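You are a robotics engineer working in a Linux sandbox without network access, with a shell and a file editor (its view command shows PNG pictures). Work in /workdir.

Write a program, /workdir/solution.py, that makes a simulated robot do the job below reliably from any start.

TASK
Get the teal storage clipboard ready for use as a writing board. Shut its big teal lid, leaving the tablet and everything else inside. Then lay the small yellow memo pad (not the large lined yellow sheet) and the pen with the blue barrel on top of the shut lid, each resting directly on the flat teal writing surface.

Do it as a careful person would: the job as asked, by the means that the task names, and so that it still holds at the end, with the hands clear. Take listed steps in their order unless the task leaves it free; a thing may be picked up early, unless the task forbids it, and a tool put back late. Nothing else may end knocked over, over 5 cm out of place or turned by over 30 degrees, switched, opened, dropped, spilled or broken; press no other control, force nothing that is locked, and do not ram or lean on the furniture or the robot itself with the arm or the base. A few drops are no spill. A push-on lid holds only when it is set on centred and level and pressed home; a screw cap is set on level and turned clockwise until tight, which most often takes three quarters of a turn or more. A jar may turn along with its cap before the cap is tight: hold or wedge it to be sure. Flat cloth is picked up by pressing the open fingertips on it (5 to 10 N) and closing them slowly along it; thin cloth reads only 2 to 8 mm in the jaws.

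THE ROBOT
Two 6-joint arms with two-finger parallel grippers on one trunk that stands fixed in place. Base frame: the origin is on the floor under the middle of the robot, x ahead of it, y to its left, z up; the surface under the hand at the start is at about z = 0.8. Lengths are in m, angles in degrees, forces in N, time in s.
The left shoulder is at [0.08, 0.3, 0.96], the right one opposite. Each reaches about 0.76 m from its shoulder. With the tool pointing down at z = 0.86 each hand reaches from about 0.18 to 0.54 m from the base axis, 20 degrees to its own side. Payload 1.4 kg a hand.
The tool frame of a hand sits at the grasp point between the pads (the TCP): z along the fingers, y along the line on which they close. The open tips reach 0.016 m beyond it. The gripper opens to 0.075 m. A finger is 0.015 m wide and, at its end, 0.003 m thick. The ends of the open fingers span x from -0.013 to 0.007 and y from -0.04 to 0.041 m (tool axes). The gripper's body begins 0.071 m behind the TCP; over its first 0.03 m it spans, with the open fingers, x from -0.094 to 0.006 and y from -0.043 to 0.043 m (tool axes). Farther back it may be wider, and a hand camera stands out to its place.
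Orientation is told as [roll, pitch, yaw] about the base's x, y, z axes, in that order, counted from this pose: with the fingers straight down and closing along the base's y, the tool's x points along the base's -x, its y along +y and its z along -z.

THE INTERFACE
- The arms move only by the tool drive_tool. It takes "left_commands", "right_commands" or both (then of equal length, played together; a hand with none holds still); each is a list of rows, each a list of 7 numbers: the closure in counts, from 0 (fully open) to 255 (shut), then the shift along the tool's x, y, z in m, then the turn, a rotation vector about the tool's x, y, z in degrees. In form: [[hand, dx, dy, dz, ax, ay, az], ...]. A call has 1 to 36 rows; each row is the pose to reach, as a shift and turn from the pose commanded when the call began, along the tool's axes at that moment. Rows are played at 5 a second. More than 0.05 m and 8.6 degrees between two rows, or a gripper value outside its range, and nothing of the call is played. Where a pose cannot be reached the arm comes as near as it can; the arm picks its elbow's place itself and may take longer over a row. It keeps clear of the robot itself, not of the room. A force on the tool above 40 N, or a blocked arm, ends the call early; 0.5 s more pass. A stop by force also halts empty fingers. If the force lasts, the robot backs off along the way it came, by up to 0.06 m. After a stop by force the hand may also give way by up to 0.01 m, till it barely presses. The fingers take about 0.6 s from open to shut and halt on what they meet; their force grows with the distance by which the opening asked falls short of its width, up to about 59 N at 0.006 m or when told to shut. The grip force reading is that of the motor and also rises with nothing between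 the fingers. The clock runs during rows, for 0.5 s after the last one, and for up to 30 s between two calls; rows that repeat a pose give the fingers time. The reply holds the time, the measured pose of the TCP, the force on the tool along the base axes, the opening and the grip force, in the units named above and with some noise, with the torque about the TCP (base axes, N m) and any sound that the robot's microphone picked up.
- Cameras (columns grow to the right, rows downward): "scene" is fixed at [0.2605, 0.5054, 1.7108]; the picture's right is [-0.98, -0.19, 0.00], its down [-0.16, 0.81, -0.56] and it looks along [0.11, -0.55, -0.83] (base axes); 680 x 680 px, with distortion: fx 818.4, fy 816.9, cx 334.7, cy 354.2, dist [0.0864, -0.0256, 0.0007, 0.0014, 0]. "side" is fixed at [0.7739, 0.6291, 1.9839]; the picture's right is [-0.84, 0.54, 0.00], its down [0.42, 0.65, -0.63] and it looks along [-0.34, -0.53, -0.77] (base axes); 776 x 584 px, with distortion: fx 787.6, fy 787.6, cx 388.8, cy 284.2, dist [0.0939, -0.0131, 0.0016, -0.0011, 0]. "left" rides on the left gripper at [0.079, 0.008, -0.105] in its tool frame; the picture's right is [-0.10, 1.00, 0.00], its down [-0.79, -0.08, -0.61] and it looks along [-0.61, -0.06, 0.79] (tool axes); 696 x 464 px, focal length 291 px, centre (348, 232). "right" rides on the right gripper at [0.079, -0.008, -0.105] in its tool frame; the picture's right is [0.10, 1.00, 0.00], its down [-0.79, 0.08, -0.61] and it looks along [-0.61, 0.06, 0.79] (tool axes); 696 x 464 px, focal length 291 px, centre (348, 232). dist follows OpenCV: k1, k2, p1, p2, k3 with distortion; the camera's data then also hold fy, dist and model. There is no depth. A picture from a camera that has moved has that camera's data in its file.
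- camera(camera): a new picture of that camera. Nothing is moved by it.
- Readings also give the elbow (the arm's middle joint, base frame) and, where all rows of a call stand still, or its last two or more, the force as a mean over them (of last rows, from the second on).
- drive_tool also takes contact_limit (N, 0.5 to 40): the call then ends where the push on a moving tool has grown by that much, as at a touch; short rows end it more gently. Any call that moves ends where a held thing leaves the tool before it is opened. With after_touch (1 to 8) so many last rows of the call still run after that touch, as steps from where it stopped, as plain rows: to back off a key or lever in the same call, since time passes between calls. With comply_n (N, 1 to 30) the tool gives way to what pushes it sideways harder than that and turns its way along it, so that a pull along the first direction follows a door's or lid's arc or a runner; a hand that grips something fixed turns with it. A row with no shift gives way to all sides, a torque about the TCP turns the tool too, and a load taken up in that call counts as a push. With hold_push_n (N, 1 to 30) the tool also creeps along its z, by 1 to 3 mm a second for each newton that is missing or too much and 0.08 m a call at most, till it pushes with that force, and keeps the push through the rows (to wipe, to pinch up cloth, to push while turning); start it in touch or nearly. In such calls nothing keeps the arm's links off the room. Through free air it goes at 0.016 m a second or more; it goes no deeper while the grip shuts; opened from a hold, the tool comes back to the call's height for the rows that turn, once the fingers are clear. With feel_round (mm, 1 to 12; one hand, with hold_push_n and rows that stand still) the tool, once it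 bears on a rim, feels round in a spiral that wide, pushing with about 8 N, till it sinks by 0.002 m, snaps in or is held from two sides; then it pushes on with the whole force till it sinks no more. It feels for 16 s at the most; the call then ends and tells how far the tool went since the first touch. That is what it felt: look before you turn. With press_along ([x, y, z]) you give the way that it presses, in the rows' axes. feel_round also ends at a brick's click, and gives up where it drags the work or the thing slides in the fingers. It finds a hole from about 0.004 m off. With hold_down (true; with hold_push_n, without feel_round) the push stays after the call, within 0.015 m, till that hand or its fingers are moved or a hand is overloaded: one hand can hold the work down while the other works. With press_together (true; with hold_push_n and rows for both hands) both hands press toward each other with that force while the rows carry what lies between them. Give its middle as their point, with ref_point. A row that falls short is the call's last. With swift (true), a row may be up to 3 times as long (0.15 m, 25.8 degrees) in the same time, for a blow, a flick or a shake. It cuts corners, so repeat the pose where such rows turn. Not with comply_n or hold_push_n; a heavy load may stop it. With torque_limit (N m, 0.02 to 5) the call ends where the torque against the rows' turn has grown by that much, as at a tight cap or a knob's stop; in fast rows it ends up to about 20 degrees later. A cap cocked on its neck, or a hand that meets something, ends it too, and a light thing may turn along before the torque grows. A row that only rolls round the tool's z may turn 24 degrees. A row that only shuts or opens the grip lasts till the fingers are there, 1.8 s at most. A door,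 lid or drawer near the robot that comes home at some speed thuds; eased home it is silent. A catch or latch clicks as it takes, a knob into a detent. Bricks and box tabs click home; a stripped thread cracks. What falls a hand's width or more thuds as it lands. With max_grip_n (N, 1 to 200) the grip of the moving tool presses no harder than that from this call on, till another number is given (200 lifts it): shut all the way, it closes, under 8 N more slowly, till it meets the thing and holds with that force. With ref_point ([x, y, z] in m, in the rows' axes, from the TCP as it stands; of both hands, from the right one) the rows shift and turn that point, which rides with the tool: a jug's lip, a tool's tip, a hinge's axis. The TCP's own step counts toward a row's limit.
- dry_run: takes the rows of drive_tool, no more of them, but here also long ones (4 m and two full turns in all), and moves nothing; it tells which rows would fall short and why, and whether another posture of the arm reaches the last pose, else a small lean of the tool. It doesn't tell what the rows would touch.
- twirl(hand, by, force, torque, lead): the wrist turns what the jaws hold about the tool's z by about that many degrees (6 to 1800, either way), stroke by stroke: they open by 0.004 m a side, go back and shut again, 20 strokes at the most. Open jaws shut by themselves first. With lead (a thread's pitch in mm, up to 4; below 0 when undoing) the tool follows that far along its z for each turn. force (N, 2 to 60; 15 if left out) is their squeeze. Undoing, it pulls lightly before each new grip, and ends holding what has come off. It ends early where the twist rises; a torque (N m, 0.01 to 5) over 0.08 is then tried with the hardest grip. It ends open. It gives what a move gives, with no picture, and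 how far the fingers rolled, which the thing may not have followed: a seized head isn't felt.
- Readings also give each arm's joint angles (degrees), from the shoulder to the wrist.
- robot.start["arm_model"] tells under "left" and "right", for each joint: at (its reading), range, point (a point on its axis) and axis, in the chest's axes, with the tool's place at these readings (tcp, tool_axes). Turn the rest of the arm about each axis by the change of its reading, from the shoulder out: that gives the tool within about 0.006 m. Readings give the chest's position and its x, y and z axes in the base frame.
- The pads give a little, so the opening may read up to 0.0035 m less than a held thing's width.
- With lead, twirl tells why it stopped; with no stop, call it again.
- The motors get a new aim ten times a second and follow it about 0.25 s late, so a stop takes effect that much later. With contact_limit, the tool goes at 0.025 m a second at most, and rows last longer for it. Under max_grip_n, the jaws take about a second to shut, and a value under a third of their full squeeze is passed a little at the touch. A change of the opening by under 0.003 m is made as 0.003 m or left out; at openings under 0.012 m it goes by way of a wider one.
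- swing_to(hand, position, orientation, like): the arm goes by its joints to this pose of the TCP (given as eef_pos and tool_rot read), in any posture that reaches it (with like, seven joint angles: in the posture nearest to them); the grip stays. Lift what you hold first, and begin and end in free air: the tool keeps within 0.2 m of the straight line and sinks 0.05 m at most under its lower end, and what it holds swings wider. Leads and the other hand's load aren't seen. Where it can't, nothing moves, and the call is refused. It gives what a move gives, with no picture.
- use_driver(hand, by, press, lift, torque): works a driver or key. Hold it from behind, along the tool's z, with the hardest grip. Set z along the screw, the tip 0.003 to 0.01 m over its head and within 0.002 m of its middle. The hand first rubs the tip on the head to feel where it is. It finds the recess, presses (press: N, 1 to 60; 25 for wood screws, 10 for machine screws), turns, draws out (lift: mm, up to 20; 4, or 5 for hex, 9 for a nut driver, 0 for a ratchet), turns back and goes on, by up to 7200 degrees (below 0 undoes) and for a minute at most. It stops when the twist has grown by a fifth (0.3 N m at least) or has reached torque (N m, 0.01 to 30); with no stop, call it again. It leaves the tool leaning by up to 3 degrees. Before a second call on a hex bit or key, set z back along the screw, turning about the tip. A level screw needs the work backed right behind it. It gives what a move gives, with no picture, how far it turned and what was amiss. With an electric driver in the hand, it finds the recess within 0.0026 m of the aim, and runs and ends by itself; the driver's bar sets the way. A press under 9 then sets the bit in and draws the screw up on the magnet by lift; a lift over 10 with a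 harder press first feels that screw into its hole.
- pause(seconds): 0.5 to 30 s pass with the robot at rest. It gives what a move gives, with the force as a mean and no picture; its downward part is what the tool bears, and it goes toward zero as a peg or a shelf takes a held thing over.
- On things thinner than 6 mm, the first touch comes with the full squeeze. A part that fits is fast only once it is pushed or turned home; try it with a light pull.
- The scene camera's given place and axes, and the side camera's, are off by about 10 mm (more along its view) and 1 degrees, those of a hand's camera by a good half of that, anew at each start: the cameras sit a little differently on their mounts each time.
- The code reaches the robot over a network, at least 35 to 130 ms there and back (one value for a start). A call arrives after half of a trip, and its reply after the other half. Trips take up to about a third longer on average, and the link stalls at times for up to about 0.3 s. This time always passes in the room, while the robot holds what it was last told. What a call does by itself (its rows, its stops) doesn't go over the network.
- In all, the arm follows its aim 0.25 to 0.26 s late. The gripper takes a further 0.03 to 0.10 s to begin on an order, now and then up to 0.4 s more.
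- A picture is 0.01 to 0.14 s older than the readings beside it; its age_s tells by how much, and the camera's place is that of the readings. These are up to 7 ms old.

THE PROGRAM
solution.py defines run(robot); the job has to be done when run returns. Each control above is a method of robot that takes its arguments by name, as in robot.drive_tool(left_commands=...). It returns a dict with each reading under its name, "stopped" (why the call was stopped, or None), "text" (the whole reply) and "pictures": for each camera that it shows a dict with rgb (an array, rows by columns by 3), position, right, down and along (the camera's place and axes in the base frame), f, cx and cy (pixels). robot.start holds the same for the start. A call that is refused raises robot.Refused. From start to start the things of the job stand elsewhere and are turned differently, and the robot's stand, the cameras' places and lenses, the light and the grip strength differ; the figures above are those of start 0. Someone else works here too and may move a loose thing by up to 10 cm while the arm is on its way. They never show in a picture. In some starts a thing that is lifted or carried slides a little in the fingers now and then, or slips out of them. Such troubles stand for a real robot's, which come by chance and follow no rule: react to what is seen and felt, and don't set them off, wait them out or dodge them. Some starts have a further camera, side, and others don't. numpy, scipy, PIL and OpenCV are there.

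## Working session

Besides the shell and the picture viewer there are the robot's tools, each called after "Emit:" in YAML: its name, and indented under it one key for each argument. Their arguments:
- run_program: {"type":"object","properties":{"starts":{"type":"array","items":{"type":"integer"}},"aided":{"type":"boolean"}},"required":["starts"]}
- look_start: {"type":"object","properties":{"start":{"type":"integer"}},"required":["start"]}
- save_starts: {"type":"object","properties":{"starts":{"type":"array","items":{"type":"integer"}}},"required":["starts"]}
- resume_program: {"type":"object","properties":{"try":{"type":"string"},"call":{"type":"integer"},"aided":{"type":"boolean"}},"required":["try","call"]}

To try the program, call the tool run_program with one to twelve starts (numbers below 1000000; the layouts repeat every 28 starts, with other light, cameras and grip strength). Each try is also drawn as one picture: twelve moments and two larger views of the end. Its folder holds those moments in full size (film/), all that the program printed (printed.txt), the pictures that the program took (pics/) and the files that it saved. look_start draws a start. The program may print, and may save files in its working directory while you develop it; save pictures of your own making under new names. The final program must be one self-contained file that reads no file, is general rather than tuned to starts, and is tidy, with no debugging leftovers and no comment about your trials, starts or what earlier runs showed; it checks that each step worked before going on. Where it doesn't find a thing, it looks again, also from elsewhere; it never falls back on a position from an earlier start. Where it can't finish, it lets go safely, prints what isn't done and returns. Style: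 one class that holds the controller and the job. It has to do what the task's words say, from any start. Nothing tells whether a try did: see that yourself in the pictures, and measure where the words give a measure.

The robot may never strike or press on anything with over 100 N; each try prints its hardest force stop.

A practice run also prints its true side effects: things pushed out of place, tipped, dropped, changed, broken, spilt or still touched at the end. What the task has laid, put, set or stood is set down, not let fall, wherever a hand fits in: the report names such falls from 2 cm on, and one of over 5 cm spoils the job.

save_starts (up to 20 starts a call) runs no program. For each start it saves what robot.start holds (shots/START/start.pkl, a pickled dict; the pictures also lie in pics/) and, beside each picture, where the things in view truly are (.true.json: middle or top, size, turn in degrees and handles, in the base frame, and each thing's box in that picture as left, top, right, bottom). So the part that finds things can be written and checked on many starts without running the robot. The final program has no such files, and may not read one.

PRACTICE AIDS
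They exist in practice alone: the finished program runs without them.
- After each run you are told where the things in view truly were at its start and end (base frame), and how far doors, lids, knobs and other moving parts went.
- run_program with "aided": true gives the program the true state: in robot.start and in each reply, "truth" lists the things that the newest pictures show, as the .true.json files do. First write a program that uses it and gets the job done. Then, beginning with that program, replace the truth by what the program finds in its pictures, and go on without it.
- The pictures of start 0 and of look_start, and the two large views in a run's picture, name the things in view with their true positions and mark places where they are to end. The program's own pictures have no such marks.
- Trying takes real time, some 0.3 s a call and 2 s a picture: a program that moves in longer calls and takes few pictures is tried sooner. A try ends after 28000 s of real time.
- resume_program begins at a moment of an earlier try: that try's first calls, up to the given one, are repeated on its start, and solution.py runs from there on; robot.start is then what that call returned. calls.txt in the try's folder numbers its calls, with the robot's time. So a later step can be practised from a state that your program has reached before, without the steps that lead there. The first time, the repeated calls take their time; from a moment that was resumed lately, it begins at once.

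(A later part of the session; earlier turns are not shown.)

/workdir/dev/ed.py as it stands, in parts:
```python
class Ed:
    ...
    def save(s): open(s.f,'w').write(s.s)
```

View /tmp/ends.png

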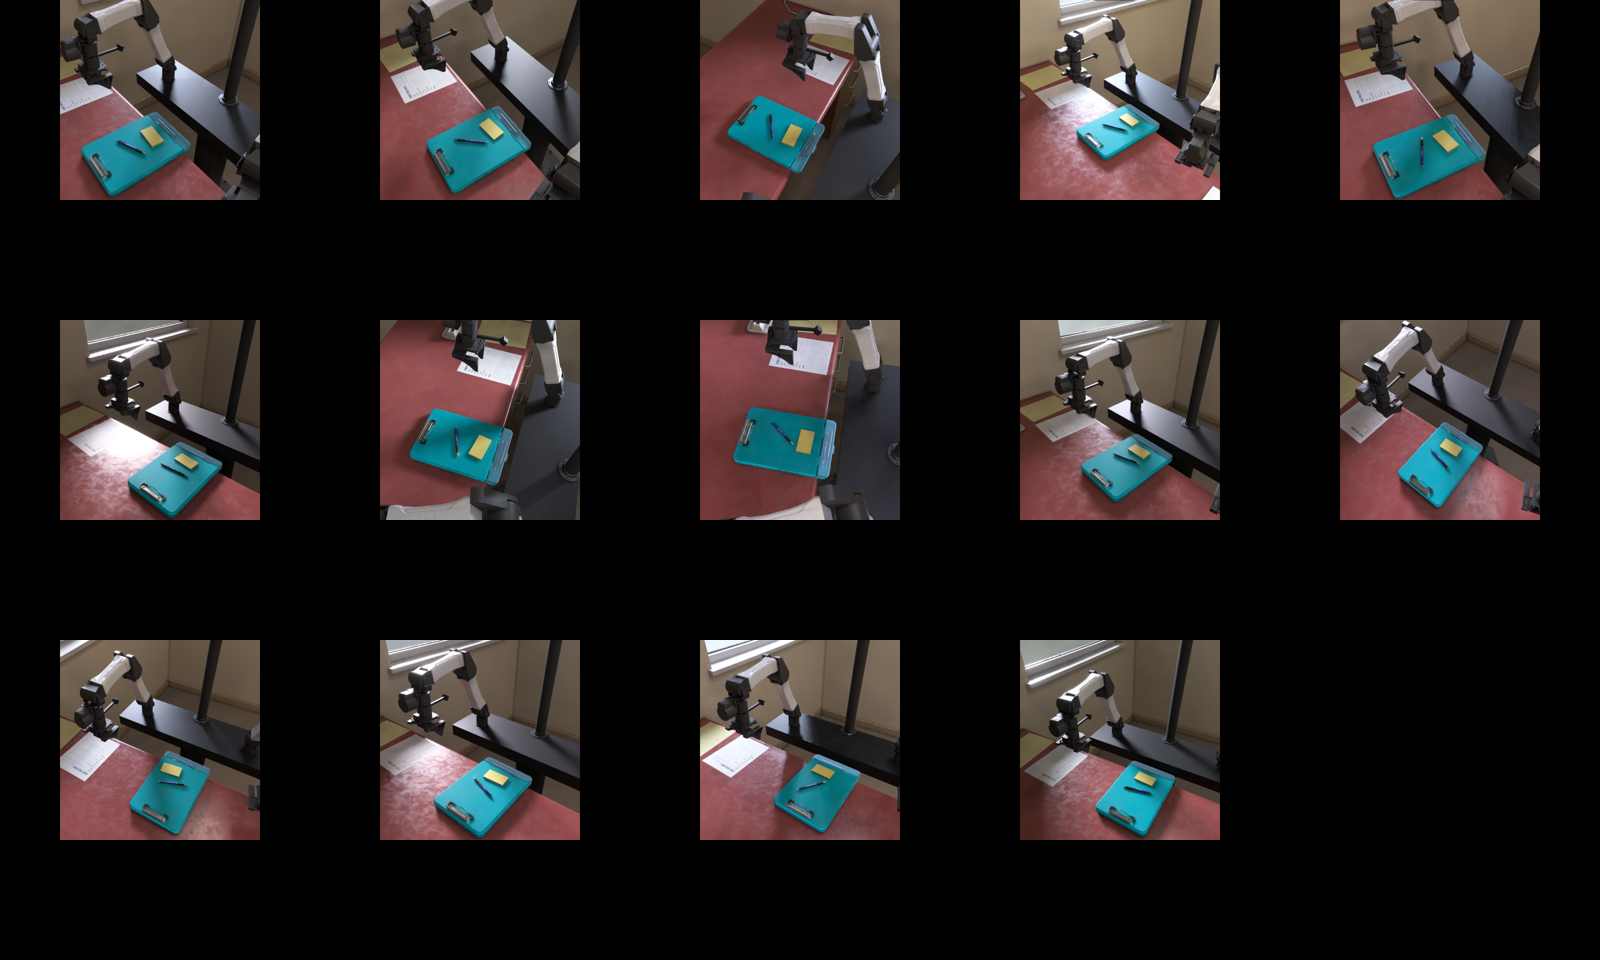

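Emit:
run_program:
  starts: [4021,15338,27719,90412,133705,250984,371203,468846,702557,918830]

```text
start 4021: the program ran to its end; ended at 147 s after 79 calls; force stops 0; side effects: none; picture: runs/028_start4021/film.png
truly, at the start (base frame, m): teal clipboard lid middle [0.399, 0.082, 0.941], turned to 91.0 degrees (shut 0.0, open 110.0); memo pad middle [0.405, -0.281, 0.804], turned -178.0 degrees; teal clipboard writing board top [0.385, 0.084, 0.941], turned 89.0 degrees; blue ballpoint pen middle [0.515, -0.259, 0.805], turned -124.0 degrees; tablet volume-down key middle [0.457, -0.144, 0.812], slid to -0.0 (shut 0.0, open 0.001); tablet volume-up key middle [0.479, -0.144, 0.812], slid to -0.0 (shut 0.0, open 0.001); blue pen button middle [0.553, -0.2, 0.805], slid to -0.0 (shut 0.0, open 0.005); lab request pad middle [0.375, 0.515, 0.805], turned -84.0 degrees; memo pad middle [0.263, -0.109, 0.807], turned -91.0 degrees; teal clipboard clip middle [0.521, 0.085, 0.941], turned to -0.0 degrees (shut 0.0, open 50.0); visit form middle [0.395, -0.542, 0.8], its own corners [[0.259, -0.429, 0.8], [0.252, -0.645, 0.801], [0.531, -0.655, 0.8], [0.538, -0.439, 0.8]], 100% lying open; tablet middle [0.42, -0.052, 0.81], turned -90.0 degrees; teal storage clipboard middle [0.371, -0.052, 0.814], turned -91.0 degrees; teal clipboard latch middle [0.375, 0.071, 1.063], turned to -0.0 degrees (shut 0.0, open 30.0); pen pot middle [0.665, 0.42, 0.849], turned -90.0 degrees; touch stylus middle [0.201, -0.071, 0.807], turned 88.0 degrees
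truly, at the end (base frame, m): teal clipboard lid middle [0.396, -0.053, 0.826], turned to -0.0 degrees (shut 0.0, open 110.0); memo pad middle [0.295, -0.053, 0.832], turned -87.0 degrees; teal clipboard writing board top [0.383, -0.053, 0.828], turned -91.0 degrees; blue ballpoint pen middle [0.397, -0.054, 0.833], turned 117.0 degrees; lab request pad middle [0.375, 0.515, 0.805], turned -84.0 degrees; teal clipboard latch middle [0.371, -0.175, 0.812], turned to -0.0 degrees (shut 0.0, open 30.0); blue pen button middle [0.429, -0.115, 0.833], slid to -0.0 (shut 0.0, open 0.005); memo pad middle [0.263, -0.109, 0.807], turned -91.0 degrees; tablet middle [0.42, -0.052, 0.81], turned -90.0 degrees; visit form middle [0.395, -0.542, 0.8], its own corners [[0.259, -0.429, 0.8], [0.252, -0.645, 0.801], [0.531, -0.655, 0.8], [0.538, -0.439, 0.8]], 100% lying open; rubber stamp middle [0.58, 0.585, 0.839], turned -82.0 degrees; teal storage clipboard middle [0.371, -0.052, 0.814], turned -91.0 degrees; teal clipboard clip middle [0.518, -0.055, 0.831], turned to -0.0 degrees (shut 0.0, open 50.0); pen pot middle [0.665, 0.42, 0.849], turned -90.0 degrees; touch stylus middle [0.201, -0.071, 0.807], turned 88.0 degrees; black ballpoint pen middle [0.22, -0.06, 0.808], turned -90.0 degrees
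truly, parts that move: teal clipboard lid turns from 0 (shut) to 110 (open) degrees: 91 at the start, -0 to 91 on the way, -0 at the end; tablet volume-down key slides from 0 (shut) to 1 (open) mm: -0 at the start, -0 to -0 on the way, -0 at the end; tablet volume-up key slides from 0 (shut) to 1 (open) mm: -0 at the start, -0 to -0 on the way, -0 at the end; blue pen button slides from 0 (shut) to 5 (open) mm: -0 at the start, -0 to -0 on the way, -0 at the end; teal clipboard clip turns from 0 (shut) to 50 (open) degrees: -0 at the start, -0 to -0 on the way, -0 at the end; teal clipboard latch turns from 0 (shut) to 30 (open) degrees: -0 at the start, -0 to 8.4 on the way, -0 at the end; teal clipboard pen flap turns from 0 (shut) to 91 (open) degrees: -0 at the start, -0 to -0 on the way, -0 at the end; black pen button slides from 0 (shut) to 5 (open) mm: -0 at the start, -0 to -0 on the way, -0 at the end
The clipboard is ready.

start 15338: the program ran to its end; ended at 144 s after 84 calls; force stops 0; side effects: none; picture: runs/028_start15338/film.png
truly, at the start (base frame, m): teal clipboard lid middle [0.399, 0.082, 0.941], turned to 91.0 degrees (shut 0.0, open 110.0); memo pad middle [0.281, -0.263, 0.804], turned -164.0 degrees; teal clipboard writing board top [0.385, 0.084, 0.941], turned 89.0 degrees; blue ballpoint pen middle [0.576, -0.365, 0.805], turned 45.0 degrees; tablet volume-down key middle [0.457, -0.144, 0.812], slid to -0.0 (shut 0.0, open 0.001); tablet volume-up key middle [0.479, -0.144, 0.812], slid to -0.0 (shut 0.0, open 0.001); tablet power key middle [0.517, -0.144, 0.812], slid to -0.0 (shut 0.0, open 0.001); lab request pad middle [0.375, 0.515, 0.805], turned -84.0 degrees; memo pad middle [0.263, -0.109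, 0.807], turned -91.0 degrees; teal clipboard clip middle [0.521, 0.085, 0.941], turned to -0.0 degrees (shut 0.0, open 50.0); visit form middle [0.395, -0.542, 0.8], its own corners [[0.259, -0.429, 0.8], [0.252, -0.645, 0.801], [0.531, -0.655, 0.8], [0.538, -0.439, 0.8]], 100% lying open; tablet middle [0.42, -0.052, 0.81], turned -90.0 degrees; teal storage clipboard middle [0.371, -0.052, 0.814], turned -91.0 degrees; teal clipboard latch middle [0.375, 0.071, 1.063], turned to -0.0 degrees (shut 0.0, open 30.0); pen pot middle [0.665, 0.42, 0.849], turned -90.0 degrees; touch stylus middle [0.201, -0.071, 0.807], turned 88.0 degrees
truly, at the end (base frame, m): teal clipboard lid middle [0.396, -0.053, 0.826], turned to -0.0 degrees (shut 0.0, open 110.0); memo pad middle [0.299, -0.055, 0.832], turned -89.0 degrees; teal clipboard writing board top [0.383, -0.053, 0.828], turned -91.0 degrees; blue ballpoint pen middle [0.376, -0.059, 0.833], turned 106.0 degrees; lab request pad middle [0.375, 0.515, 0.805], turned -84.0 degrees; teal clipboard latch middle [0.371, -0.174, 0.812], turned to -0.0 degrees (shut 0.0, open 30.0); blue pen button middle [0.396, -0.126, 0.833], slid to -0.0 (shut 0.0, open 0.005); teal storage clipboard middle [0.371, -0.052, 0.814], turned -91.0 degrees; visit form middle [0.395, -0.542, 0.8], its own corners [[0.259, -0.429, 0.8], [0.252, -0.645, 0.801], [0.531, -0.655, 0.8], [0.538, -0.439, 0.8]], 100% lying open; rubber stamp middle [0.58, 0.585, 0.839], turned -82.0 degrees; teal clipboard clip middle [0.518, -0.055, 0.831], turned to -0.0 degrees (shut 0.0, open 50.0); pen pot middle [0.665, 0.42, 0.849], turned -90.0 degrees; screen cloth middle [0.342, 0.69, 0.801], its own corners [[0.262, 0.765, 0.801], [0.269, 0.62, 0.801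], [0.414, 0.62, 0.801], [0.407, 0.764, 0.801]], 100% lying open; touch stylus middle [0.201, -0.071, 0.807], turned 88.0 degrees; black ballpoint pen middle [0.22, -0.06, 0.808], turned -90.0 degrees; teal clipboard pen flap middle [0.208, -0.049, 0.825], turned to -0.0 degrees (shut 0.0, open 91.0)
truly, parts that move: teal clipboard lid turns from 0 (shut) to 110 (open) degrees: 91 at the start, -0 to 91 on the way, -0 at the end; tablet volume-down key slides from 0 (shut) to 1 (open) mm: -0 at the start, -0 to -0 on the way, -0 at the end; tablet volume-up key slides from 0 (shut) to 1 (open) mm: -0 at the start, -0 to -0 on the way, -0 at the end; tablet power key slides from 0 (shut) to 1 (open) mm: -0 at the start, -0 to -0 on the way, -0 at the end; teal clipboard clip turns from 0 (shut) to 50 (open) degrees: -0 at the start, -0 to -0 on the way, -0 at the end; teal clipboard latch turns from 0 (shut) to 30 (open) degrees: -0 at the start, -0 to 9.6 on the way, -0 at the end; teal clipboard pen flap turns from 0 (shut) to 91 (open) degrees: -0 at the start, -0 to -0 on the way, -0 at the end; ink pad lid turns from 0 (shut) to 115 (open) degrees: -0 at the start, -0 to -0 on the way, -0 at the end
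The clipboard is ready.

start 27719: the program ran to its end; ended at 144 s after 82 calls; force stops 0; side effects: none; picture: runs/028_start27719/film.png
truly, at the start (base frame, m): teal clipboard lid middle [0.399, 0.132, 0.941], turned to 91.0 degrees (shut 0.0, open 110.0); memo pad middle [0.372, -0.238, 0.804], turned -136.0 degrees; teal clipboard writing board top [0.385, 0.134, 0.941], turned 89.0 degrees; blue ballpoint pen middle [0.564, -0.36, 0.805], turned -92.0 degrees; blue pen button middle [0.565, -0.29, 0.805], slid to -0.0 (shut 0.0, open 0.005); visit form middle [0.395, -0.492, 0.8], its own corners [[0.259, -0.379, 0.8], [0.252, -0.595, 0.801], [0.531, -0.605, 0.8], [0.538, -0.389, 0.8]], 100% lying open; teal clipboard clip middle [0.521, 0.135, 0.941], turned to -0.0 degrees (shut 0.0, open 50.0); tablet volume-down key middle [0.457, -0.094, 0.812], slid to -0.0 (shut 0.0, open 0.001); tablet volume-up key middle [0.479, -0.094, 0.812], slid to -0.0 (shut 0.0, open 0.001); tablet power key middle [0.517, -0.094, 0.812], slid to -0.0 (shut 0.0, open 0.001); teal clipboard latch middle [0.375, 0.121, 1.063], turned to -0.0 degrees (shut 0.0, open 30.0); lab request pad middle [0.375, 0.565, 0.805], turned -84.0 degrees; memo pad middle [0.263, -0.059, 0.807], turned -91.0 degrees; tablet middle [0.42, -0.002, 0.81], turned -90.0 degrees; teal storage clipboard middle [0.371, -0.002, 0.814], turned -91.0 degrees; pen pot middle [0.665, 0.47, 0.849], turned -90.0 degrees
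truly, at the end (base frame, m): teal clipboard lid middle [0.396, -0.003, 0.826], turned to -0.0 degrees (shut 0.0, open 110.0); memo pad middle [0.297, -0.001, 0.832], turned -91.0 degrees; teal clipboard writing board top [0.383, -0.003, 0.828], turned -91.0 degrees; blue ballpoint pen middle [0.379, -0.011, 0.833], turned -77.0 degrees; lab request pad middle [0.375, 0.565, 0.805], turned -84.0 degrees; teal clipboard latch middle [0.371, -0.124, 0.812], turned to -0.0 degrees (shut 0.0, open 30.0); visit form middle [0.395, -0.492, 0.8], its own corners [[0.259, -0.379, 0.8], [0.252, -0.595, 0.801], [0.531, -0.605, 0.8], [0.538, -0.389, 0.8]], 100% lying open; pen pot middle [0.665, 0.47, 0.849], turned -90.0 degrees; rubber stamp middle [0.58, 0.635, 0.839], turned -82.0 degrees; teal storage clipboard middle [0.371, -0.002, 0.814], turned -91.0 degrees; teal clipboard clip middle [0.518, -0.005, 0.831], turned to -0.0 degrees (shut 0.0, open 50.0); screen cloth middle [0.342, 0.74, 0.801], its own corners [[0.262, 0.815, 0.801], [0.269, 0.67, 0.801], [0.414, 0.67, 0.801], [0.407, 0.814, 0.801]], 100% lying open; blue pen button middle [0.362, 0.056, 0.833], slid to -0.0 (shut 0.0, open 0.005); touch stylus middle [0.201, -0.021, 0.807], turned 88.0 degrees; black ballpoint pen middle [0.22, -0.011, 0.808], turned -90.0 degrees; teal clipboard pen flap middle [0.207, 0.001, 0.825], turned to -0.0 degrees (shut 0.0, open 91.0)
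truly, parts that move: teal clipboard lid turns from 0 (shut) to 110 (open) degrees: 91 at the start, -0 to 91 on the way, -0 at the end; blue pen button slides from 0 (shut) to 5 (open) mm: -0 at the start, -0 to -0 on the way, -0 at the end; teal clipboard clip turns from 0 (shut) to 50 (open) degrees: -0 at the start, -0 to -0 on the way, -0 at the end; tablet volume-down key slides from 0 (shut) to 1 (open) mm: -0 at the start, -0 to -0 on the way, -0 at the end; tablet volume-up key slides from 0 (shut) to 1 (open) mm: -0 at the start, -0 to -0 on the way, -0 at the end; tablet power key slides from 0 (shut) to 1 (open) mm: -0 at the start, -0 to -0 on the way, -0 at the end; teal clipboard latch turns from 0 (shut) to 30 (open) degrees: -0 at the start, -0 to 9.4 on the way, -0 at the end; teal clipboard pen flap turns from 0 (shut) to 91 (open) degrees: -0 at the start, -0 to -0 on the way, -0 at the end
The clipboard is ready.

start 90412: the program ran to its end; ended at 155 s after 81 calls; force stops 0; side effects: none; picture: runs/028_start90412/film.png
truly, at the start (base frame, m): teal clipboard lid middle [0.399, 0.132, 0.941], turned to 91.0 degrees (shut 0.0, open 110.0); memo pad middle [0.422, -0.275, 0.804], turned 168.0 degrees; teal clipboard writing board top [0.385, 0.134, 0.941], turned 89.0 degrees; blue ballpoint pen middle [0.531, -0.188, 0.805], turned -12.0 degrees; blue pen button middle [0.463, -0.174, 0.805], slid to -0.0 (shut 0.0, open 0.005); visit form middle [0.395, -0.492, 0.8], its own corners [[0.259, -0.379, 0.8], [0.252, -0.595, 0.801], [0.531, -0.605, 0.8], [0.538, -0.389, 0.8]], 100% lying open; teal clipboard clip middle [0.521, 0.135, 0.941], turned to -0.0 degrees (shut 0.0, open 50.0); tablet volume-down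 key middle [0.457, -0.094, 0.812], slid to -0.0 (shut 0.0, open 0.001); tablet volume-up key middle [0.479, -0.094, 0.812], slid to -0.0 (shut 0.0, open 0.001); tablet power key middle [0.517, -0.094, 0.812], slid to -0.0 (shut 0.0, open 0.001); teal clipboard latch middle [0.375, 0.121, 1.063], turned to -0.0 degrees (shut 0.0, open 30.0); lab request pad middle [0.375, 0.565, 0.805], turned -84.0 degrees; memo pad middle [0.263, -0.059, 0.807], turned -91.0 degrees; tablet middle [0.42, -0.002, 0.81], turned -90.0 degrees; teal storage clipboard middle [0.371, -0.002, 0.814], turned -91.0 degrees; pen pot middle [0.665, 0.47, 0.849], turned -90.0 degrees
truly, at the end (base frame, m): teal clipboard lid middle [0.396, -0.003, 0.826], turned to -0.0 degrees (shut 0.0, open 110.0); memo pad middle [0.292, -0.001, 0.832], turned -86.0 degrees; teal clipboard writing board top [0.383, -0.003, 0.828], turned -91.0 degrees; blue ballpoint pen middle [0.399, -0.009, 0.833], turned -58.0 degrees; lab request pad middle [0.375, 0.565, 0.805], turned -84.0 degrees; teal clipboard latch middle [0.371, -0.124, 0.812], turned to -0.0 degrees (shut 0.0, open 30.0); visit form middle [0.395, -0.492, 0.8], its own corners [[0.259, -0.379, 0.8], [0.252, -0.595, 0.801], [0.531, -0.605, 0.8], [0.538, -0.389, 0.8]], 100% lying open; memo pad middle [0.263, -0.059, 0.807], turned -91.0 degrees; pen pot middle [0.665, 0.47, 0.849], turned -90.0 degrees; rubber stamp middle [0.58, 0.635, 0.839], turned -82.0 degrees; tablet middle [0.42, -0.002, 0.81], turned -90.0 degrees; teal storage clipboard middle [0.371, -0.002, 0.814], turned -91.0 degrees; teal clipboard clip middle [0.518, -0.005, 0.831], turned to -0.0 degrees (shut 0.0, open 50.0); blue pen button middle [0.361, 0.05, 0.833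], slid to -0.0 (shut 0.0, open 0.005); touch stylus middle [0.201, -0.021, 0.807], turned 88.0 degrees; black pen button middle [0.219, 0.059, 0.808], slid to -0.0 (shut 0.0, open 0.005)
truly, parts that move: teal clipboard lid turns from 0 (shut) to 110 (open) degrees: 91 at the start, -0 to 91 on the way, -0 at the end; blue pen button slides from 0 (shut) to 5 (open) mm: -0 at the start, -0 to -0 on the way, -0 at the end; teal clipboard clip turns from 0 (shut) to 50 (open) degrees: -0 at the start, -0 to -0 on the way, -0 at the end; tablet volume-down key slides from 0 (shut) to 1 (open) mm: -0 at the start, -0 to -0 on the way, -0 at the end; tablet volume-up key slides from 0 (shut) to 1 (open) mm: -0 at the start, -0 to -0 on the way, -0 at the end; tablet power key slides from 0 (shut) to 1 (open) mm: -0 at the start, -0 to -0 on the way, -0 at the end; teal clipboard latch turns from 0 (shut) to 30 (open) degrees: -0 at the start, -0 to 8.1 on the way, -0 at the end; teal clipboard pen flap turns from 0 (shut) to 91 (open) degrees: -0 at the start, -0 to -0 on the way, -0 at the end
The clipboard is ready.

start 133705: the program ran to its end; ended at 143 s after 79 calls; force stops 0; side effects: none; picture: runs/028_start133705/film.png
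truly, at the start (base frame, m): teal clipboard lid middle [0.449, 0.182, 0.941], turned to 91.0 degrees (shut 0.0, open 110.0); memo pad middle [0.319, -0.161, 0.804], turned -132.0 degrees; teal clipboard writing board top [0.435, 0.184, 0.941], turned 89.0 degrees; blue ballpoint pen middle [0.428, -0.162, 0.805], turned 59.0 degrees; blue pen button middle [0.393, -0.222, 0.805], slid to -0.0 (shut 0.0, open 0.005); visit form middle [0.445, -0.442, 0.8], its own corners [[0.309, -0.329, 0.8], [0.302, -0.545, 0.801], [0.581, -0.555, 0.8], [0.588, -0.339, 0.8]], 100% lying open; teal clipboard latch middle [0.425, 0.171, 1.063], turned to -0.0 degrees (shut 0.0, open 30.0); teal storage clipboard middle [0.421, 0.048, 0.814], turned -91.0 degrees; tablet middle [0.47, 0.048, 0.81], turned -90.0 degrees; tablet volume-down key middle [0.507, -0.044, 0.812], slid to -0.0 (shut 0.0, open 0.001); teal clipboard pen flap middle [0.258, 0.05, 0.825], turned to -0.0 degrees (shut 0.0, open 91.0); black ballpoint pen middle [0.27, 0.039, 0.808], turned -90.0 degrees; tablet volume-up key middle [0.529, -0.044, 0.812], slid to -0.0 (shut 0.0, open 0.001); memo pad middle [0.313, -0.009, 0.807], turned -91.0 degrees; tablet power key middle [0.567, -0.044, 0.812], slid to -0.0 (shut 0.0, open 0.001); touch stylus middle [0.251, 0.029, 0.807], turned 88.0 degrees
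truly, at the end (base frame, m): teal clipboard lid middle [0.446, 0.047, 0.826], turned to -0.0 degrees (shut 0.0, open 110.0); memo pad middle [0.343, 0.009, 0.832], turned -87.0 degrees; teal clipboard writing board top [0.433, 0.047, 0.828], turned -91.0 degrees; blue ballpoint pen middle [0.446, 0.046, 0.833], turned 60.0 degrees; visit form middle [0.445, -0.442, 0.8], its own corners [[0.309, -0.329, 0.8], [0.302, -0.545, 0.801], [0.581, -0.555, 0.8], [0.588, -0.339, 0.8]], 100% lying open; lab request pad middle [0.425, 0.615, 0.805], turned -84.0 degrees; teal clipboard latch middle [0.421, -0.074, 0.812], turned to -0.0 degrees (shut 0.0, open 30.0); blue pen button middle [0.412, -0.014, 0.833], slid to -0.0 (shut 0.0, open 0.005); memo pad middle [0.312, -0.009, 0.807], turned -91.0 degrees; teal clipboard pen flap middle [0.257, 0.051, 0.825], turned to -0.0 degrees (shut 0.0, open 91.0); teal storage clipboard middle [0.421, 0.048, 0.814], turned -91.0 degrees; black ballpoint pen middle [0.27, 0.04, 0.808], turned -90.0 degrees; tablet middle [0.47, 0.048, 0.81], turned -90.0 degrees; pen pot middle [0.715, 0.52, 0.849], turned -90.0 degrees; touch stylus middle [0.251, 0.029, 0.807], turned 88.0 degrees; rubber stamp middle [0.63, 0.685, 0.839], turned -82.0 degrees
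truly, parts that move: teal clipboard lid turns from 0 (shut) to 110 (open) degrees: 91 at the start, -0 to 91 on the way, -0 at the end; blue pen button slides from 0 (shut) to 5 (open) mm: -0 at the start, -0 to -0 on the way, -0 at the end; teal clipboard latch turns from 0 (shut) to 30 (open) degrees: -0 at the start, -0 to 8.9 on the way, -0 at the end; tablet volume-down key slides from 0 (shut) to 1 (open) mm: -0 at the start, -0 to -0 on the way, -0 at the end; teal clipboard pen flap turns from 0 (shut) to 91 (open) degrees: -0 at the start, -0 to -0 on the way, -0 at the end; tablet volume-up key slides from 0 (shut) to 1 (open) mm: -0 at the start, -0 to -0 on the way, -0 at the end; tablet power key slides from 0 (shut) to 1 (open) mm: -0 at the start, -0 to -0 on the way, -0 at the end; left top drawer slides from 0 (shut) to 420 (open) mm: 0 at the start, 0 to 0 on the way, 0 at the end
The clipboard is ready.

start 250984: the program ran to its end; ended at 150 s after 82 calls; force stops 0; side effects: none; picture: runs/028_start250984/film.png
truly, at the start (base frame, m): teal clipboard lid middle [0.399, 0.132, 0.941], turned to 91.0 degrees (shut 0.0, open 110.0); memo pad middle [0.357, -0.271, 0.804], turned 35.0 degrees; teal clipboard writing board top [0.385, 0.134, 0.941], turned 89.0 degrees; blue ballpoint pen middle [0.531, -0.213, 0.805], turned -156.0 degrees; visit form middle [0.395, -0.492, 0.8], its own corners [[0.259, -0.379, 0.8], [0.252, -0.595, 0.801], [0.531, -0.605, 0.8], [0.538, -0.389, 0.8]], 100% lying open; teal clipboard clip middle [0.521, 0.135, 0.941], turned to -0.0 degrees (shut 0.0, open 50.0); tablet volume-down key middle [0.457, -0.094, 0.812], slid to -0.0 (shut 0.0, open 0.001); tablet volume-up key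 middle [0.479, -0.094, 0.812], slid to -0.0 (shut 0.0, open 0.001); blue pen button middle [0.594, -0.184, 0.805], slid to -0.0 (shut 0.0, open 0.005); tablet power key middle [0.517, -0.094, 0.812], slid to -0.0 (shut 0.0, open 0.001); teal clipboard latch middle [0.375, 0.121, 1.063], turned to -0.0 degrees (shut 0.0, open 30.0); lab request pad middle [0.375, 0.565, 0.805], turned -84.0 degrees; memo pad middle [0.263, -0.059, 0.807], turned -91.0 degrees; tablet middle [0.42, -0.002, 0.81], turned -90.0 degrees; teal storage clipboard middle [0.371, -0.002, 0.814], turned -91.0 degrees; pen pot middle [0.665, 0.47, 0.849], turned -90.0 degrees
truly, at the end (base frame, m): teal clipboard lid middle [0.396, -0.003, 0.826], turned to -0.0 degrees (shut 0.0, open 110.0); memo pad middle [0.295, -0.002, 0.832], turned 81.0 degrees; teal clipboard writing board top [0.383, -0.003, 0.828], turned -91.0 degrees; blue ballpoint pen middle [0.389, 0.003, 0.833], turned 113.0 degrees; lab request pad middle [0.375, 0.565, 0.805], turned -84.0 degrees; teal clipboard latch middle [0.371, -0.124, 0.812], turned to -0.0 degrees (shut 0.0, open 30.0); visit form middle [0.395, -0.492, 0.8], its own corners [[0.259, -0.379, 0.8], [0.252, -0.595, 0.801], [0.531, -0.605, 0.8], [0.538, -0.389, 0.8]], 100% lying open; blue pen button middle [0.417, -0.06, 0.833], slid to -0.0 (shut 0.0, open 0.005); pen pot middle [0.665, 0.47, 0.849], turned -90.0 degrees; memo pad middle [0.263, -0.059, 0.807], turned -91.0 degrees; rubber stamp middle [0.58, 0.635, 0.839], turned -82.0 degrees; tablet middle [0.42, -0.002, 0.81], turned -90.0 degrees; teal storage clipboard middle [0.371, -0.002, 0.814], turned -91.0 degrees; teal clipboard clip middle [0.518, -0.005, 0.831], turned to -0.0 degrees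 (shut 0.0, open 50.0); screen cloth middle [0.342, 0.74, 0.801], its own corners [[0.262, 0.815, 0.801], [0.269, 0.67, 0.801], [0.414, 0.67, 0.801], [0.407, 0.814, 0.801]], 100% lying open; touch stylus middle [0.201, -0.021, 0.807], turned 88.0 degrees
truly, parts that move: teal clipboard lid turns from 0 (shut) to 110 (open) degrees: 91 at the start, -0 to 91 on the way, -0 at the end; teal clipboard clip turns from 0 (shut) to 50 (open) degrees: -0 at the start, -0 to -0 on the way, -0 at the end; tablet volume-down key slides from 0 (shut) to 1 (open) mm: -0 at the start, -0 to -0 on the way, -0 at the end; tablet volume-up key slides from 0 (shut) to 1 (open) mm: -0 at the start, -0 to -0 on the way, -0 at the end; blue pen button slides from 0 (shut) to 5 (open) mm: -0 at the start, -0 to -0 on the way, -0 at the end; tablet power key slides from 0 (shut) to 1 (open) mm: -0 at the start, -0 to -0 on the way, -0 at the end; teal clipboard latch turns from 0 (shut) to 30 (open) degrees: -0 at the start, -0 to 9.8 on the way, -0 at the end; teal clipboard pen flap turns from 0 (shut) to 91 (open) degrees: -0 at the start, -0 to -0 on the way, -0 at the end
The clipboard is ready.

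start 371203: the program ran to its end; ended at 149 s after 81 calls; force stops 0; side effects: none; picture: runs/028_start371203/film.png
truly, at the start (base frame, m): teal clipboard lid middle [0.449, 0.132, 0.941], turned to 91.0 degrees (shut 0.0, open 110.0); memo pad middle [0.325, -0.25, 0.804], turned 114.0 degrees; teal clipboard writing board top [0.435, 0.134, 0.941], turned 89.0 degrees; blue ballpoint pen middle [0.615, -0.344, 0.805], turned 72.0 degrees; visit form middle [0.445, -0.492, 0.8], its own corners [[0.309, -0.379, 0.8], [0.302, -0.595, 0.801], [0.581, -0.605, 0.8], [0.588, -0.389, 0.8]], 100% lying open; blue pen button middle [0.594, -0.41, 0.805], slid to -0.0 (shut 0.0, open 0.005); tablet volume-down key middle [0.507, -0.094, 0.812], slid to -0.0 (shut 0.0, open 0.001); teal clipboard clip middle [0.571, 0.135, 0.941], turned to -0.0 degrees (shut 0.0, open 50.0); teal clipboard latch middle [0.425, 0.121, 1.063], turned to -0.0 degrees (shut 0.0, open 30.0); tablet volume-up key middle [0.529, -0.094, 0.812], slid to -0.0 (shut 0.0, open 0.001); memo pad middle [0.313, -0.059, 0.807], turned -91.0 degrees; lab request pad middle [0.425, 0.565, 0.805], turned -84.0 degrees; teal storage clipboard middle [0.421, -0.002, 0.814], turned -91.0 degrees; tablet middle [0.47, -0.002, 0.81], turned -90.0 degrees; touch stylus middle [0.251, -0.021, 0.807], turned 88.0 degrees; black ballpoint pen middle [0.27, -0.011, 0.808], turned -90.0 degrees
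truly, at the end (base frame, m): teal clipboard lid middle [0.446, -0.003, 0.826], turned to -0.0 degrees (shut 0.0, open 110.0); memo pad middle [0.347, -0.022, 0.832], turned 83.0 degrees; teal clipboard writing board top [0.433, -0.003, 0.828], turned -91.0 degrees; blue ballpoint pen middle [0.449, -0.005, 0.833], turned 88.0 degrees; lab request pad middle [0.425, 0.565, 0.805], turned -84.0 degrees; teal clipboard latch middle [0.421, -0.124, 0.812], turned to -0.0 degrees (shut 0.0, open 30.0); visit form middle [0.445, -0.492, 0.8], its own corners [[0.309, -0.379, 0.8], [0.302, -0.595, 0.801], [0.581, -0.605, 0.8], [0.588, -0.389, 0.8]], 100% lying open; blue pen button middle [0.448, -0.074, 0.833], slid to -0.0 (shut 0.0, open 0.005); teal storage clipboard middle [0.421, -0.002, 0.814], turned -91.0 degrees; touch stylus middle [0.251, -0.021, 0.807], turned 88.0 degrees; screen cloth middle [0.392, 0.74, 0.801], its own corners [[0.312, 0.815, 0.801], [0.319, 0.67, 0.801], [0.464, 0.67, 0.801], [0.457, 0.814, 0.801]], 100% lying open; black ballpoint pen middle [0.27, -0.01, 0.808], turned -90.0 degrees; teal clipboard pen flap middle [0.257, 0.001, 0.825], turned to -0.0 degrees (shut 0.0, open 91.0); rubber stamp middle [0.63, 0.635, 0.839], turned -82.0 degrees; pen pot middle [0.715, 0.47, 0.849], turned -90.0 degrees; teal clipboard clip middle [0.568, -0.005, 0.831], turned to -0.0 degrees (shut 0.0, open 50.0)
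truly, parts that move: teal clipboard lid turns from 0 (shut) to 110 (open) degrees: 91 at the start, -0 to 91 on the way, -0 at the end; blue pen button slides from 0 (shut) to 5 (open) mm: -0 at the start, -0 to -0 on the way, -0 at the end; tablet volume-down key slides from 0 (shut) to 1 (open) mm: -0 at the start, -0 to -0 on the way, -0 at the end; teal clipboard clip turns from 0 (shut) to 50 (open) degrees: -0 at the start, -0 to -0 on the way, -0 at the end; teal clipboard latch turns from 0 (shut) to 30 (open) degrees: -0 at the start, -0 to 8.1 on the way, -0 at the end; tablet volume-up key slides from 0 (shut) to 1 (open) mm: -0 at the start, -0 to -0 on the way, -0 at the end; teal clipboard pen flap turns from 0 (shut) to 91 (open) degrees: -0 at the start, -0 to -0 on the way, -0 at the end; ink pad lid turns from 0 (shut) to 115 (open) degrees: -0 at the start, -0 to -0 on the way, -0 at the end
The clipboard is ready.

start 468846: the program ran to its end; ended at 145 s after 80 calls; force stops 0; side effects: none; picture: runs/028_start468846/film.png
truly, at the start (base frame, m): teal clipboard lid middle [0.449, 0.082, 0.941], turned to 91.0 degrees (shut 0.0, open 110.0); memo pad middle [0.358, -0.255, 0.804], turned -81.0 degrees; teal clipboard writing board top [0.435, 0.084, 0.941], turned 89.0 degrees; blue ballpoint pen middle [0.534, -0.255, 0.805], turned 112.0 degrees; blue pen button middle [0.561, -0.319, 0.805], slid to -0.0 (shut 0.0, open 0.005); tablet volume-down key middle [0.507, -0.144, 0.812], slid to -0.0 (shut 0.0, open 0.001); memo pad middle [0.313, -0.109, 0.807], turned -91.0 degrees; lab request pad middle [0.425, 0.515, 0.805], turned -84.0 degrees; visit form middle [0.445, -0.542, 0.8], its own corners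 [[0.309, -0.429, 0.8], [0.302, -0.645, 0.801], [0.581, -0.655, 0.8], [0.588, -0.439, 0.8]], 100% lying open; teal storage clipboard middle [0.421, -0.052, 0.814], turned -91.0 degrees; tablet middle [0.47, -0.052, 0.81], turned -90.0 degrees; touch stylus middle [0.251, -0.071, 0.807], turned 88.0 degrees; teal clipboard clip middle [0.571, 0.085, 0.941], turned to -0.0 degrees (shut 0.0, open 50.0); black ballpoint pen middle [0.27, -0.061, 0.808], turned -90.0 degrees; teal clipboard latch middle [0.425, 0.071, 1.063], turned to -0.0 degrees (shut 0.0, open 30.0); teal clipboard pen flap middle [0.258, -0.05, 0.825], turned to -0.0 degrees (shut 0.0, open 91.0)
truly, at the end (base frame, m): teal clipboard lid middle [0.446, -0.053, 0.826], turned to -0.0 degrees (shut 0.0, open 110.0); memo pad middle [0.35, -0.053, 0.832], turned -95.0 degrees; teal clipboard writing board top [0.433, -0.053, 0.828], turned -91.0 degrees; blue ballpoint pen middle [0.447, -0.052, 0.833], turned 113.0 degrees; lab request pad middle [0.425, 0.515, 0.805], turned -84.0 degrees; teal clipboard latch middle [0.421, -0.175, 0.812], turned to -0.0 degrees (shut 0.0, open 30.0); blue pen button middle [0.475, -0.116, 0.833], slid to -0.0 (shut 0.0, open 0.005); memo pad middle [0.312, -0.109, 0.807], turned -91.0 degrees; visit form middle [0.445, -0.542, 0.8], its own corners [[0.309, -0.429, 0.8], [0.302, -0.645, 0.801], [0.581, -0.655, 0.8], [0.588, -0.439, 0.8]], 100% lying open; teal storage clipboard middle [0.421, -0.052, 0.814], turned -91.0 degrees; tablet middle [0.47, -0.052, 0.81], turned -90.0 degrees; touch stylus middle [0.251, -0.071, 0.807], turned 88.0 degrees; black ballpoint pen middle [0.27, -0.061, 0.808], turned -90.0 degrees; teal clipboard pen flap middle [0.257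, -0.049, 0.825], turned to -0.0 degrees (shut 0.0, open 91.0); teal clipboard clip middle [0.568, -0.055, 0.831], turned to -0.0 degrees (shut 0.0, open 50.0); rubber stamp middle [0.63, 0.585, 0.839], turned -82.0 degrees
truly, parts that move: teal clipboard lid turns from 0 (shut) to 110 (open) degrees: 91 at the start, -0 to 91 on the way, -0 at the end; blue pen button slides from 0 (shut) to 5 (open) mm: -0 at the start, -0 to -0 on the way, -0 at the end; tablet volume-down key slides from 0 (shut) to 1 (open) mm: -0 at the start, -0 to -0 on the way, -0 at the end; teal clipboard clip turns from 0 (shut) to 50 (open) degrees: -0 at the start, -0 to -0 on the way, -0 at the end; teal clipboard latch turns from 0 (shut) to 30 (open) degrees: -0 at the start, -0 to 9.2 on the way, -0 at the end; teal clipboard pen flap turns from 0 (shut) to 91 (open) degrees: -0 at the start, -0 to -0 on the way, -0 at the end; black pen button slides from 0 (shut) to 5 (open) mm: -0 at the start, -0 to -0 on the way, -0 at the end; left top drawer slides from 0 (shut) to 420 (open) mm: 0 at the start, 0 to 0 on the way, 0 at the end
The clipboard is ready.

start 702557: the program ran to its end; ended at 163 s after 85 calls; force stops 0; side effects: none; picture: runs/028_start702557/film.png
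truly, at the start (base frame, m): teal clipboard lid middle [0.399, 0.132, 0.941], turned to 91.0 degrees (shut 0.0, open 110.0); memo pad middle [0.434, -0.267, 0.804], turned -74.0 degrees; teal clipboard writing board top [0.385, 0.134, 0.941], turned 89.0 degrees; blue ballpoint pen middle [0.618, -0.349, 0.805], turned -85.0 degrees; visit form middle [0.395, -0.492, 0.8], its own corners [[0.259, -0.379, 0.8], [0.252, -0.595, 0.801], [0.531, -0.605, 0.8], [0.538, -0.389, 0.8]], 100% lying open; teal clipboard clip middle [0.521, 0.135, 0.941], turned to -0.0 degrees (shut 0.0, open 50.0); blue pen button middle [0.612, -0.279, 0.805], slid to -0.0 (shut 0.0, open 0.005); tablet volume-down key middle [0.457, -0.094, 0.812], slid to -0.0 (shut 0.0, open 0.001); tablet volume-up key middle [0.479, -0.094, 0.812], slid to -0.0 (shut 0.0, open 0.001); teal clipboard latch middle [0.375, 0.121, 1.063], turned to -0.0 degrees (shut 0.0, open 30.0); tablet power key middle [0.517, -0.094, 0.812], slid to -0.0 (shut 0.0, open 0.001); lab request pad middle [0.375, 0.565, 0.805], turned -84.0 degrees; memo pad middle [0.263, -0.059, 0.807], turned -91.0 degrees; tablet middle [0.42, -0.002, 0.81], turned -90.0 degrees; teal storage clipboard middle [0.371, -0.002, 0.814], turned -91.0 degrees; pen pot middle [0.665, 0.47, 0.849], turned -90.0 degrees
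truly, at the end (base frame, m): teal clipboard lid middle [0.396, -0.003, 0.826], turned to -0.0 degrees (shut 0.0, open 110.0); memo pad middle [0.299, 0.0, 0.832], turned -90.0 degrees; teal clipboard writing board top [0.383, -0.003, 0.828], turned -91.0 degrees; blue ballpoint pen middle [0.385, -0.009, 0.833], turned -86.0 degrees; lab request pad middle [0.375, 0.565, 0.805], turned -84.0 degrees; teal clipboard latch middle [0.371, -0.124, 0.812], turned to -0.0 degrees (shut 0.0, open 30.0); visit form middle [0.395, -0.492, 0.8], its own corners [[0.259, -0.379, 0.8], [0.252, -0.595, 0.801], [0.531, -0.605, 0.8], [0.538, -0.389, 0.8]], 100% lying open; pen pot middle [0.665, 0.47, 0.849], turned -90.0 degrees; rubber stamp middle [0.58, 0.635, 0.839], turned -82.0 degrees; blue pen button middle [0.379, 0.06, 0.833], slid to -0.0 (shut 0.0, open 0.005); teal storage clipboard middle [0.371, -0.002, 0.814], turned -91.0 degrees; teal clipboard clip middle [0.518, -0.005, 0.831], turned to -0.0 degrees (shut 0.0, open 50.0); screen cloth middle [0.342, 0.74, 0.801], its own corners [[0.262, 0.815, 0.801], [0.269, 0.67, 0.801], [0.414, 0.67, 0.801], [0.407, 0.814, 0.801]], 100% lying open; touch stylus middle [0.201, -0.021, 0.807], turned 88.0 degrees; teal clipboard pen flap middle [0.207, 0.001, 0.825], turned to -0.0 degrees (shut 0.0, open 91.0)
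truly, parts that move: teal clipboard lid turns from 0 (shut) to 110 (open) degrees: 91 at the start, -0 to 91 on the way, -0 at the end; teal clipboard clip turns from 0 (shut) to 50 (open) degrees: -0 at the start, -0 to -0 on the way, -0 at the end; blue pen button slides from 0 (shut) to 5 (open) mm: -0 at the start, -0 to -0 on the way, -0 at the end; tablet volume-down key slides from 0 (shut) to 1 (open) mm: -0 at the start, -0 to -0 on the way, -0 at the end; tablet volume-up key slides from 0 (shut) to 1 (open) mm: -0 at the start, -0 to -0 on the way, -0 at the end; teal clipboard latch turns from 0 (shut) to 30 (open) degrees: -0 at the start, -0 to 8 on the way, -0 at the end; tablet power key slides from 0 (shut) to 1 (open) mm: -0 at the start, -0 to -0 on the way, -0 at the end; teal clipboard pen flap turns from 0 (shut) to 91 (open) degrees: -0 at the start, -0 to -0 on the way, -0 at the end
The clipboard is ready.

start 918830: the program ran to its end; ended at 154 s after 84 calls; force stops 0; side effects: none; picture: runs/028_start918830/film.png
truly, at the start (base frame, m): teal clipboard lid middle [0.449, 0.132, 0.941], turned to 91.0 degrees (shut 0.0, open 110.0); memo pad middle [0.35, -0.227, 0.804], turned -165.0 degrees; teal clipboard writing board top [0.435, 0.134, 0.941], turned 89.0 degrees; blue ballpoint pen middle [0.447, -0.219, 0.805], turned 92.0 degrees; blue pen button middle [0.451, -0.289, 0.805], slid to -0.0 (shut 0.0, open 0.005); visit form middle [0.445, -0.492, 0.8], its own corners [[0.309, -0.379, 0.8], [0.302, -0.595, 0.801], [0.581, -0.605, 0.8], [0.588, -0.389, 0.8]], 100% lying open; teal clipboard clip middle [0.571, 0.135, 0.941], turned to -0.0 degrees (shut 0.0, open 50.0); tablet volume-down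 key middle [0.507, -0.094, 0.812], slid to -0.0 (shut 0.0, open 0.001); teal clipboard latch middle [0.425, 0.121, 1.063], turned to -0.0 degrees (shut 0.0, open 30.0); tablet volume-up key middle [0.529, -0.094, 0.812], slid to -0.0 (shut 0.0, open 0.001); memo pad middle [0.313, -0.059, 0.807], turned -91.0 degrees; lab request pad middle [0.425, 0.565, 0.805], turned -84.0 degrees; black pen button middle [0.269, 0.059, 0.808], slid to -0.0 (shut 0.0, open 0.005); teal storage clipboard middle [0.421, -0.002, 0.814], turned -91.0 degrees; tablet middle [0.47, -0.002, 0.81], turned -90.0 degrees; touch stylus middle [0.251, -0.021, 0.807], turned 88.0 degrees
truly, at the end (base frame, m): teal clipboard lid middle [0.446, -0.003, 0.826], turned to -0.0 degrees (shut 0.0, open 110.0); memo pad middle [0.347, -0.003, 0.832], turned -90.0 degrees; teal clipboard writing board top [0.433, -0.003, 0.828], turned -91.0 degrees; blue ballpoint pen middle [0.424, -0.002, 0.833], turned 108.0 degrees; lab request pad middle [0.425, 0.565, 0.805], turned -84.0 degrees; teal clipboard latch middle [0.421, -0.125, 0.812], turned to -0.0 degrees (shut 0.0, open 30.0); visit form middle [0.445, -0.492, 0.8], its own corners [[0.309, -0.379, 0.8], [0.302, -0.595, 0.801], [0.581, -0.605, 0.8], [0.588, -0.389, 0.8]], 100% lying open; blue pen button middle [0.446, -0.068, 0.833], slid to -0.0 (shut 0.0, open 0.005); memo pad middle [0.313, -0.059, 0.807], turned -91.0 degrees; teal storage clipboard middle [0.421, -0.002, 0.814], turned -91.0 degrees; touch stylus middle [0.251, -0.021, 0.807], turned 88.0 degrees; black pen button middle [0.269, 0.059, 0.808], slid to -0.0 (shut 0.0, open 0.005); black ballpoint pen middle [0.27, -0.011, 0.808], turned -90.0 degrees; teal clipboard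 pen flap middle [0.258, 0.001, 0.825], turned to -0.0 degrees (shut 0.0, open 91.0); pen pot middle [0.715, 0.47, 0.849], turned -90.0 degrees; rubber stamp middle [0.63, 0.635, 0.839], turned -82.0 degrees
truly, parts that move: teal clipboard lid turns from 0 (shut) to 110 (open) degrees: 91 at the start, -0 to 91 on the way, -0 at the end; blue pen button slides from 0 (shut) to 5 (open) mm: -0 at the start, -0 to -0 on the way, -0 at the end; teal clipboard clip turns from 0 (shut) to 50 (open) degrees: -0 at the start, -0 to -0 on the way, -0 at the end; tablet volume-down key slides from 0 (shut) to 1 (open) mm: -0 at the start, -0 to -0 on the way, -0 at the end; teal clipboard latch turns from 0 (shut) to 30 (open) degrees: -0 at the start, -0 to 8.7 on the way, -0 at the end; tablet volume-up key slides from 0 (shut) to 1 (open) mm: -0 at the start, -0 to -0 on the way, -0 at the end; black pen button slides from 0 (shut) to 5 (open) mm: -0 at the start, -0 to -0 on the way, -0 at the end; teal clipboard pen flap turns from 0 (shut) to 91 (open) degrees: -0 at the start, -0 to -0 on the way, -0 at the end
The clipboard is ready.
```

```bash
cd /workdir && for d in runs/028_*; do echo "$d swings: $(grep -c swing $d/calls.txt) pictures: $(grep -c camera $d/calls.txt) calls: $(wc -l < $d/calls.txt)"; done; cmp solution.py runs/028_start4021/solution.py && echo same; grep -n "stopped in" runs/025_start17/out.txt | cut -c1-220; python3 - <<'E'
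from PIL import Image
import glob
ds=sorted(glob.glob('runs/028_*'))
W=Image.new('RGB',(5*320,2*320))
for i,d in enumerate(ds):
    im=Image.open(d+'/film.png').convert('RGB').crop((120,600,520,1000)).resize((320,320))
    W.paste(im,((i%5)*320,(i//5)*320))
W.save('/tmp/ends2.png')
E
```

```text
runs/028_start133705 swings: 0 pictures: 16 calls: 79
runs/028_start15338 swings: 0 pictures: 18 calls: 84
runs/028_start250984 swings: 0 pictures: 16 calls: 82
runs/028_start27719 swings: 0 pictures: 18 calls: 82
runs/028_start371203 swings: 0 pictures: 17 calls: 81
runs/028_start4021 swings: 0 pictures: 16 calls: 79
runs/028_start468846 swings: 0 pictures: 16 calls: 80
runs/028_start702557 swings: 0 pictures: 18 calls: 85
runs/028_start90412 swings: 0 pictures: 16 calls: 81
runs/028_start918830 swings: 0 pictures: 19 calls: 84
same
72:    #46 d 24 <[ 0.359 -0.18   0.856] [ 1.  0. 41.]> low 0.8397 F [-3.2, -0.7, 0.1] gap 0.0312 stopped in row 11 (right hand): the held thing left the tool; the commanded pose is now the measured one 
111:    #65 d 16 <[ 0.342 -0.141  0.866] [ 2.  1. 51.]> low 0.8493 F [2.1, 1.2, 0.4] gap 0.0256 stopped in row 7 (right hand): the held thing left the tool; the commanded pose is now the measured one 
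```

View /tmp/ends2.png

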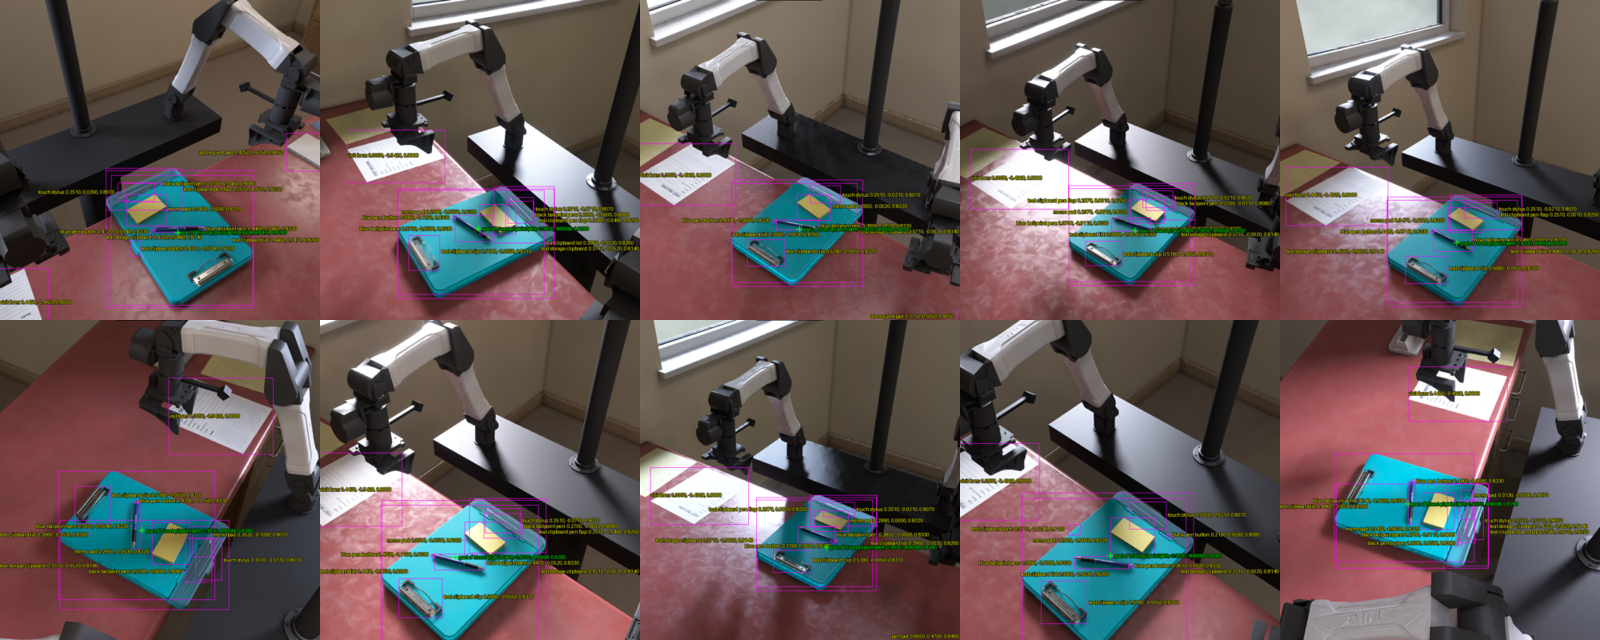

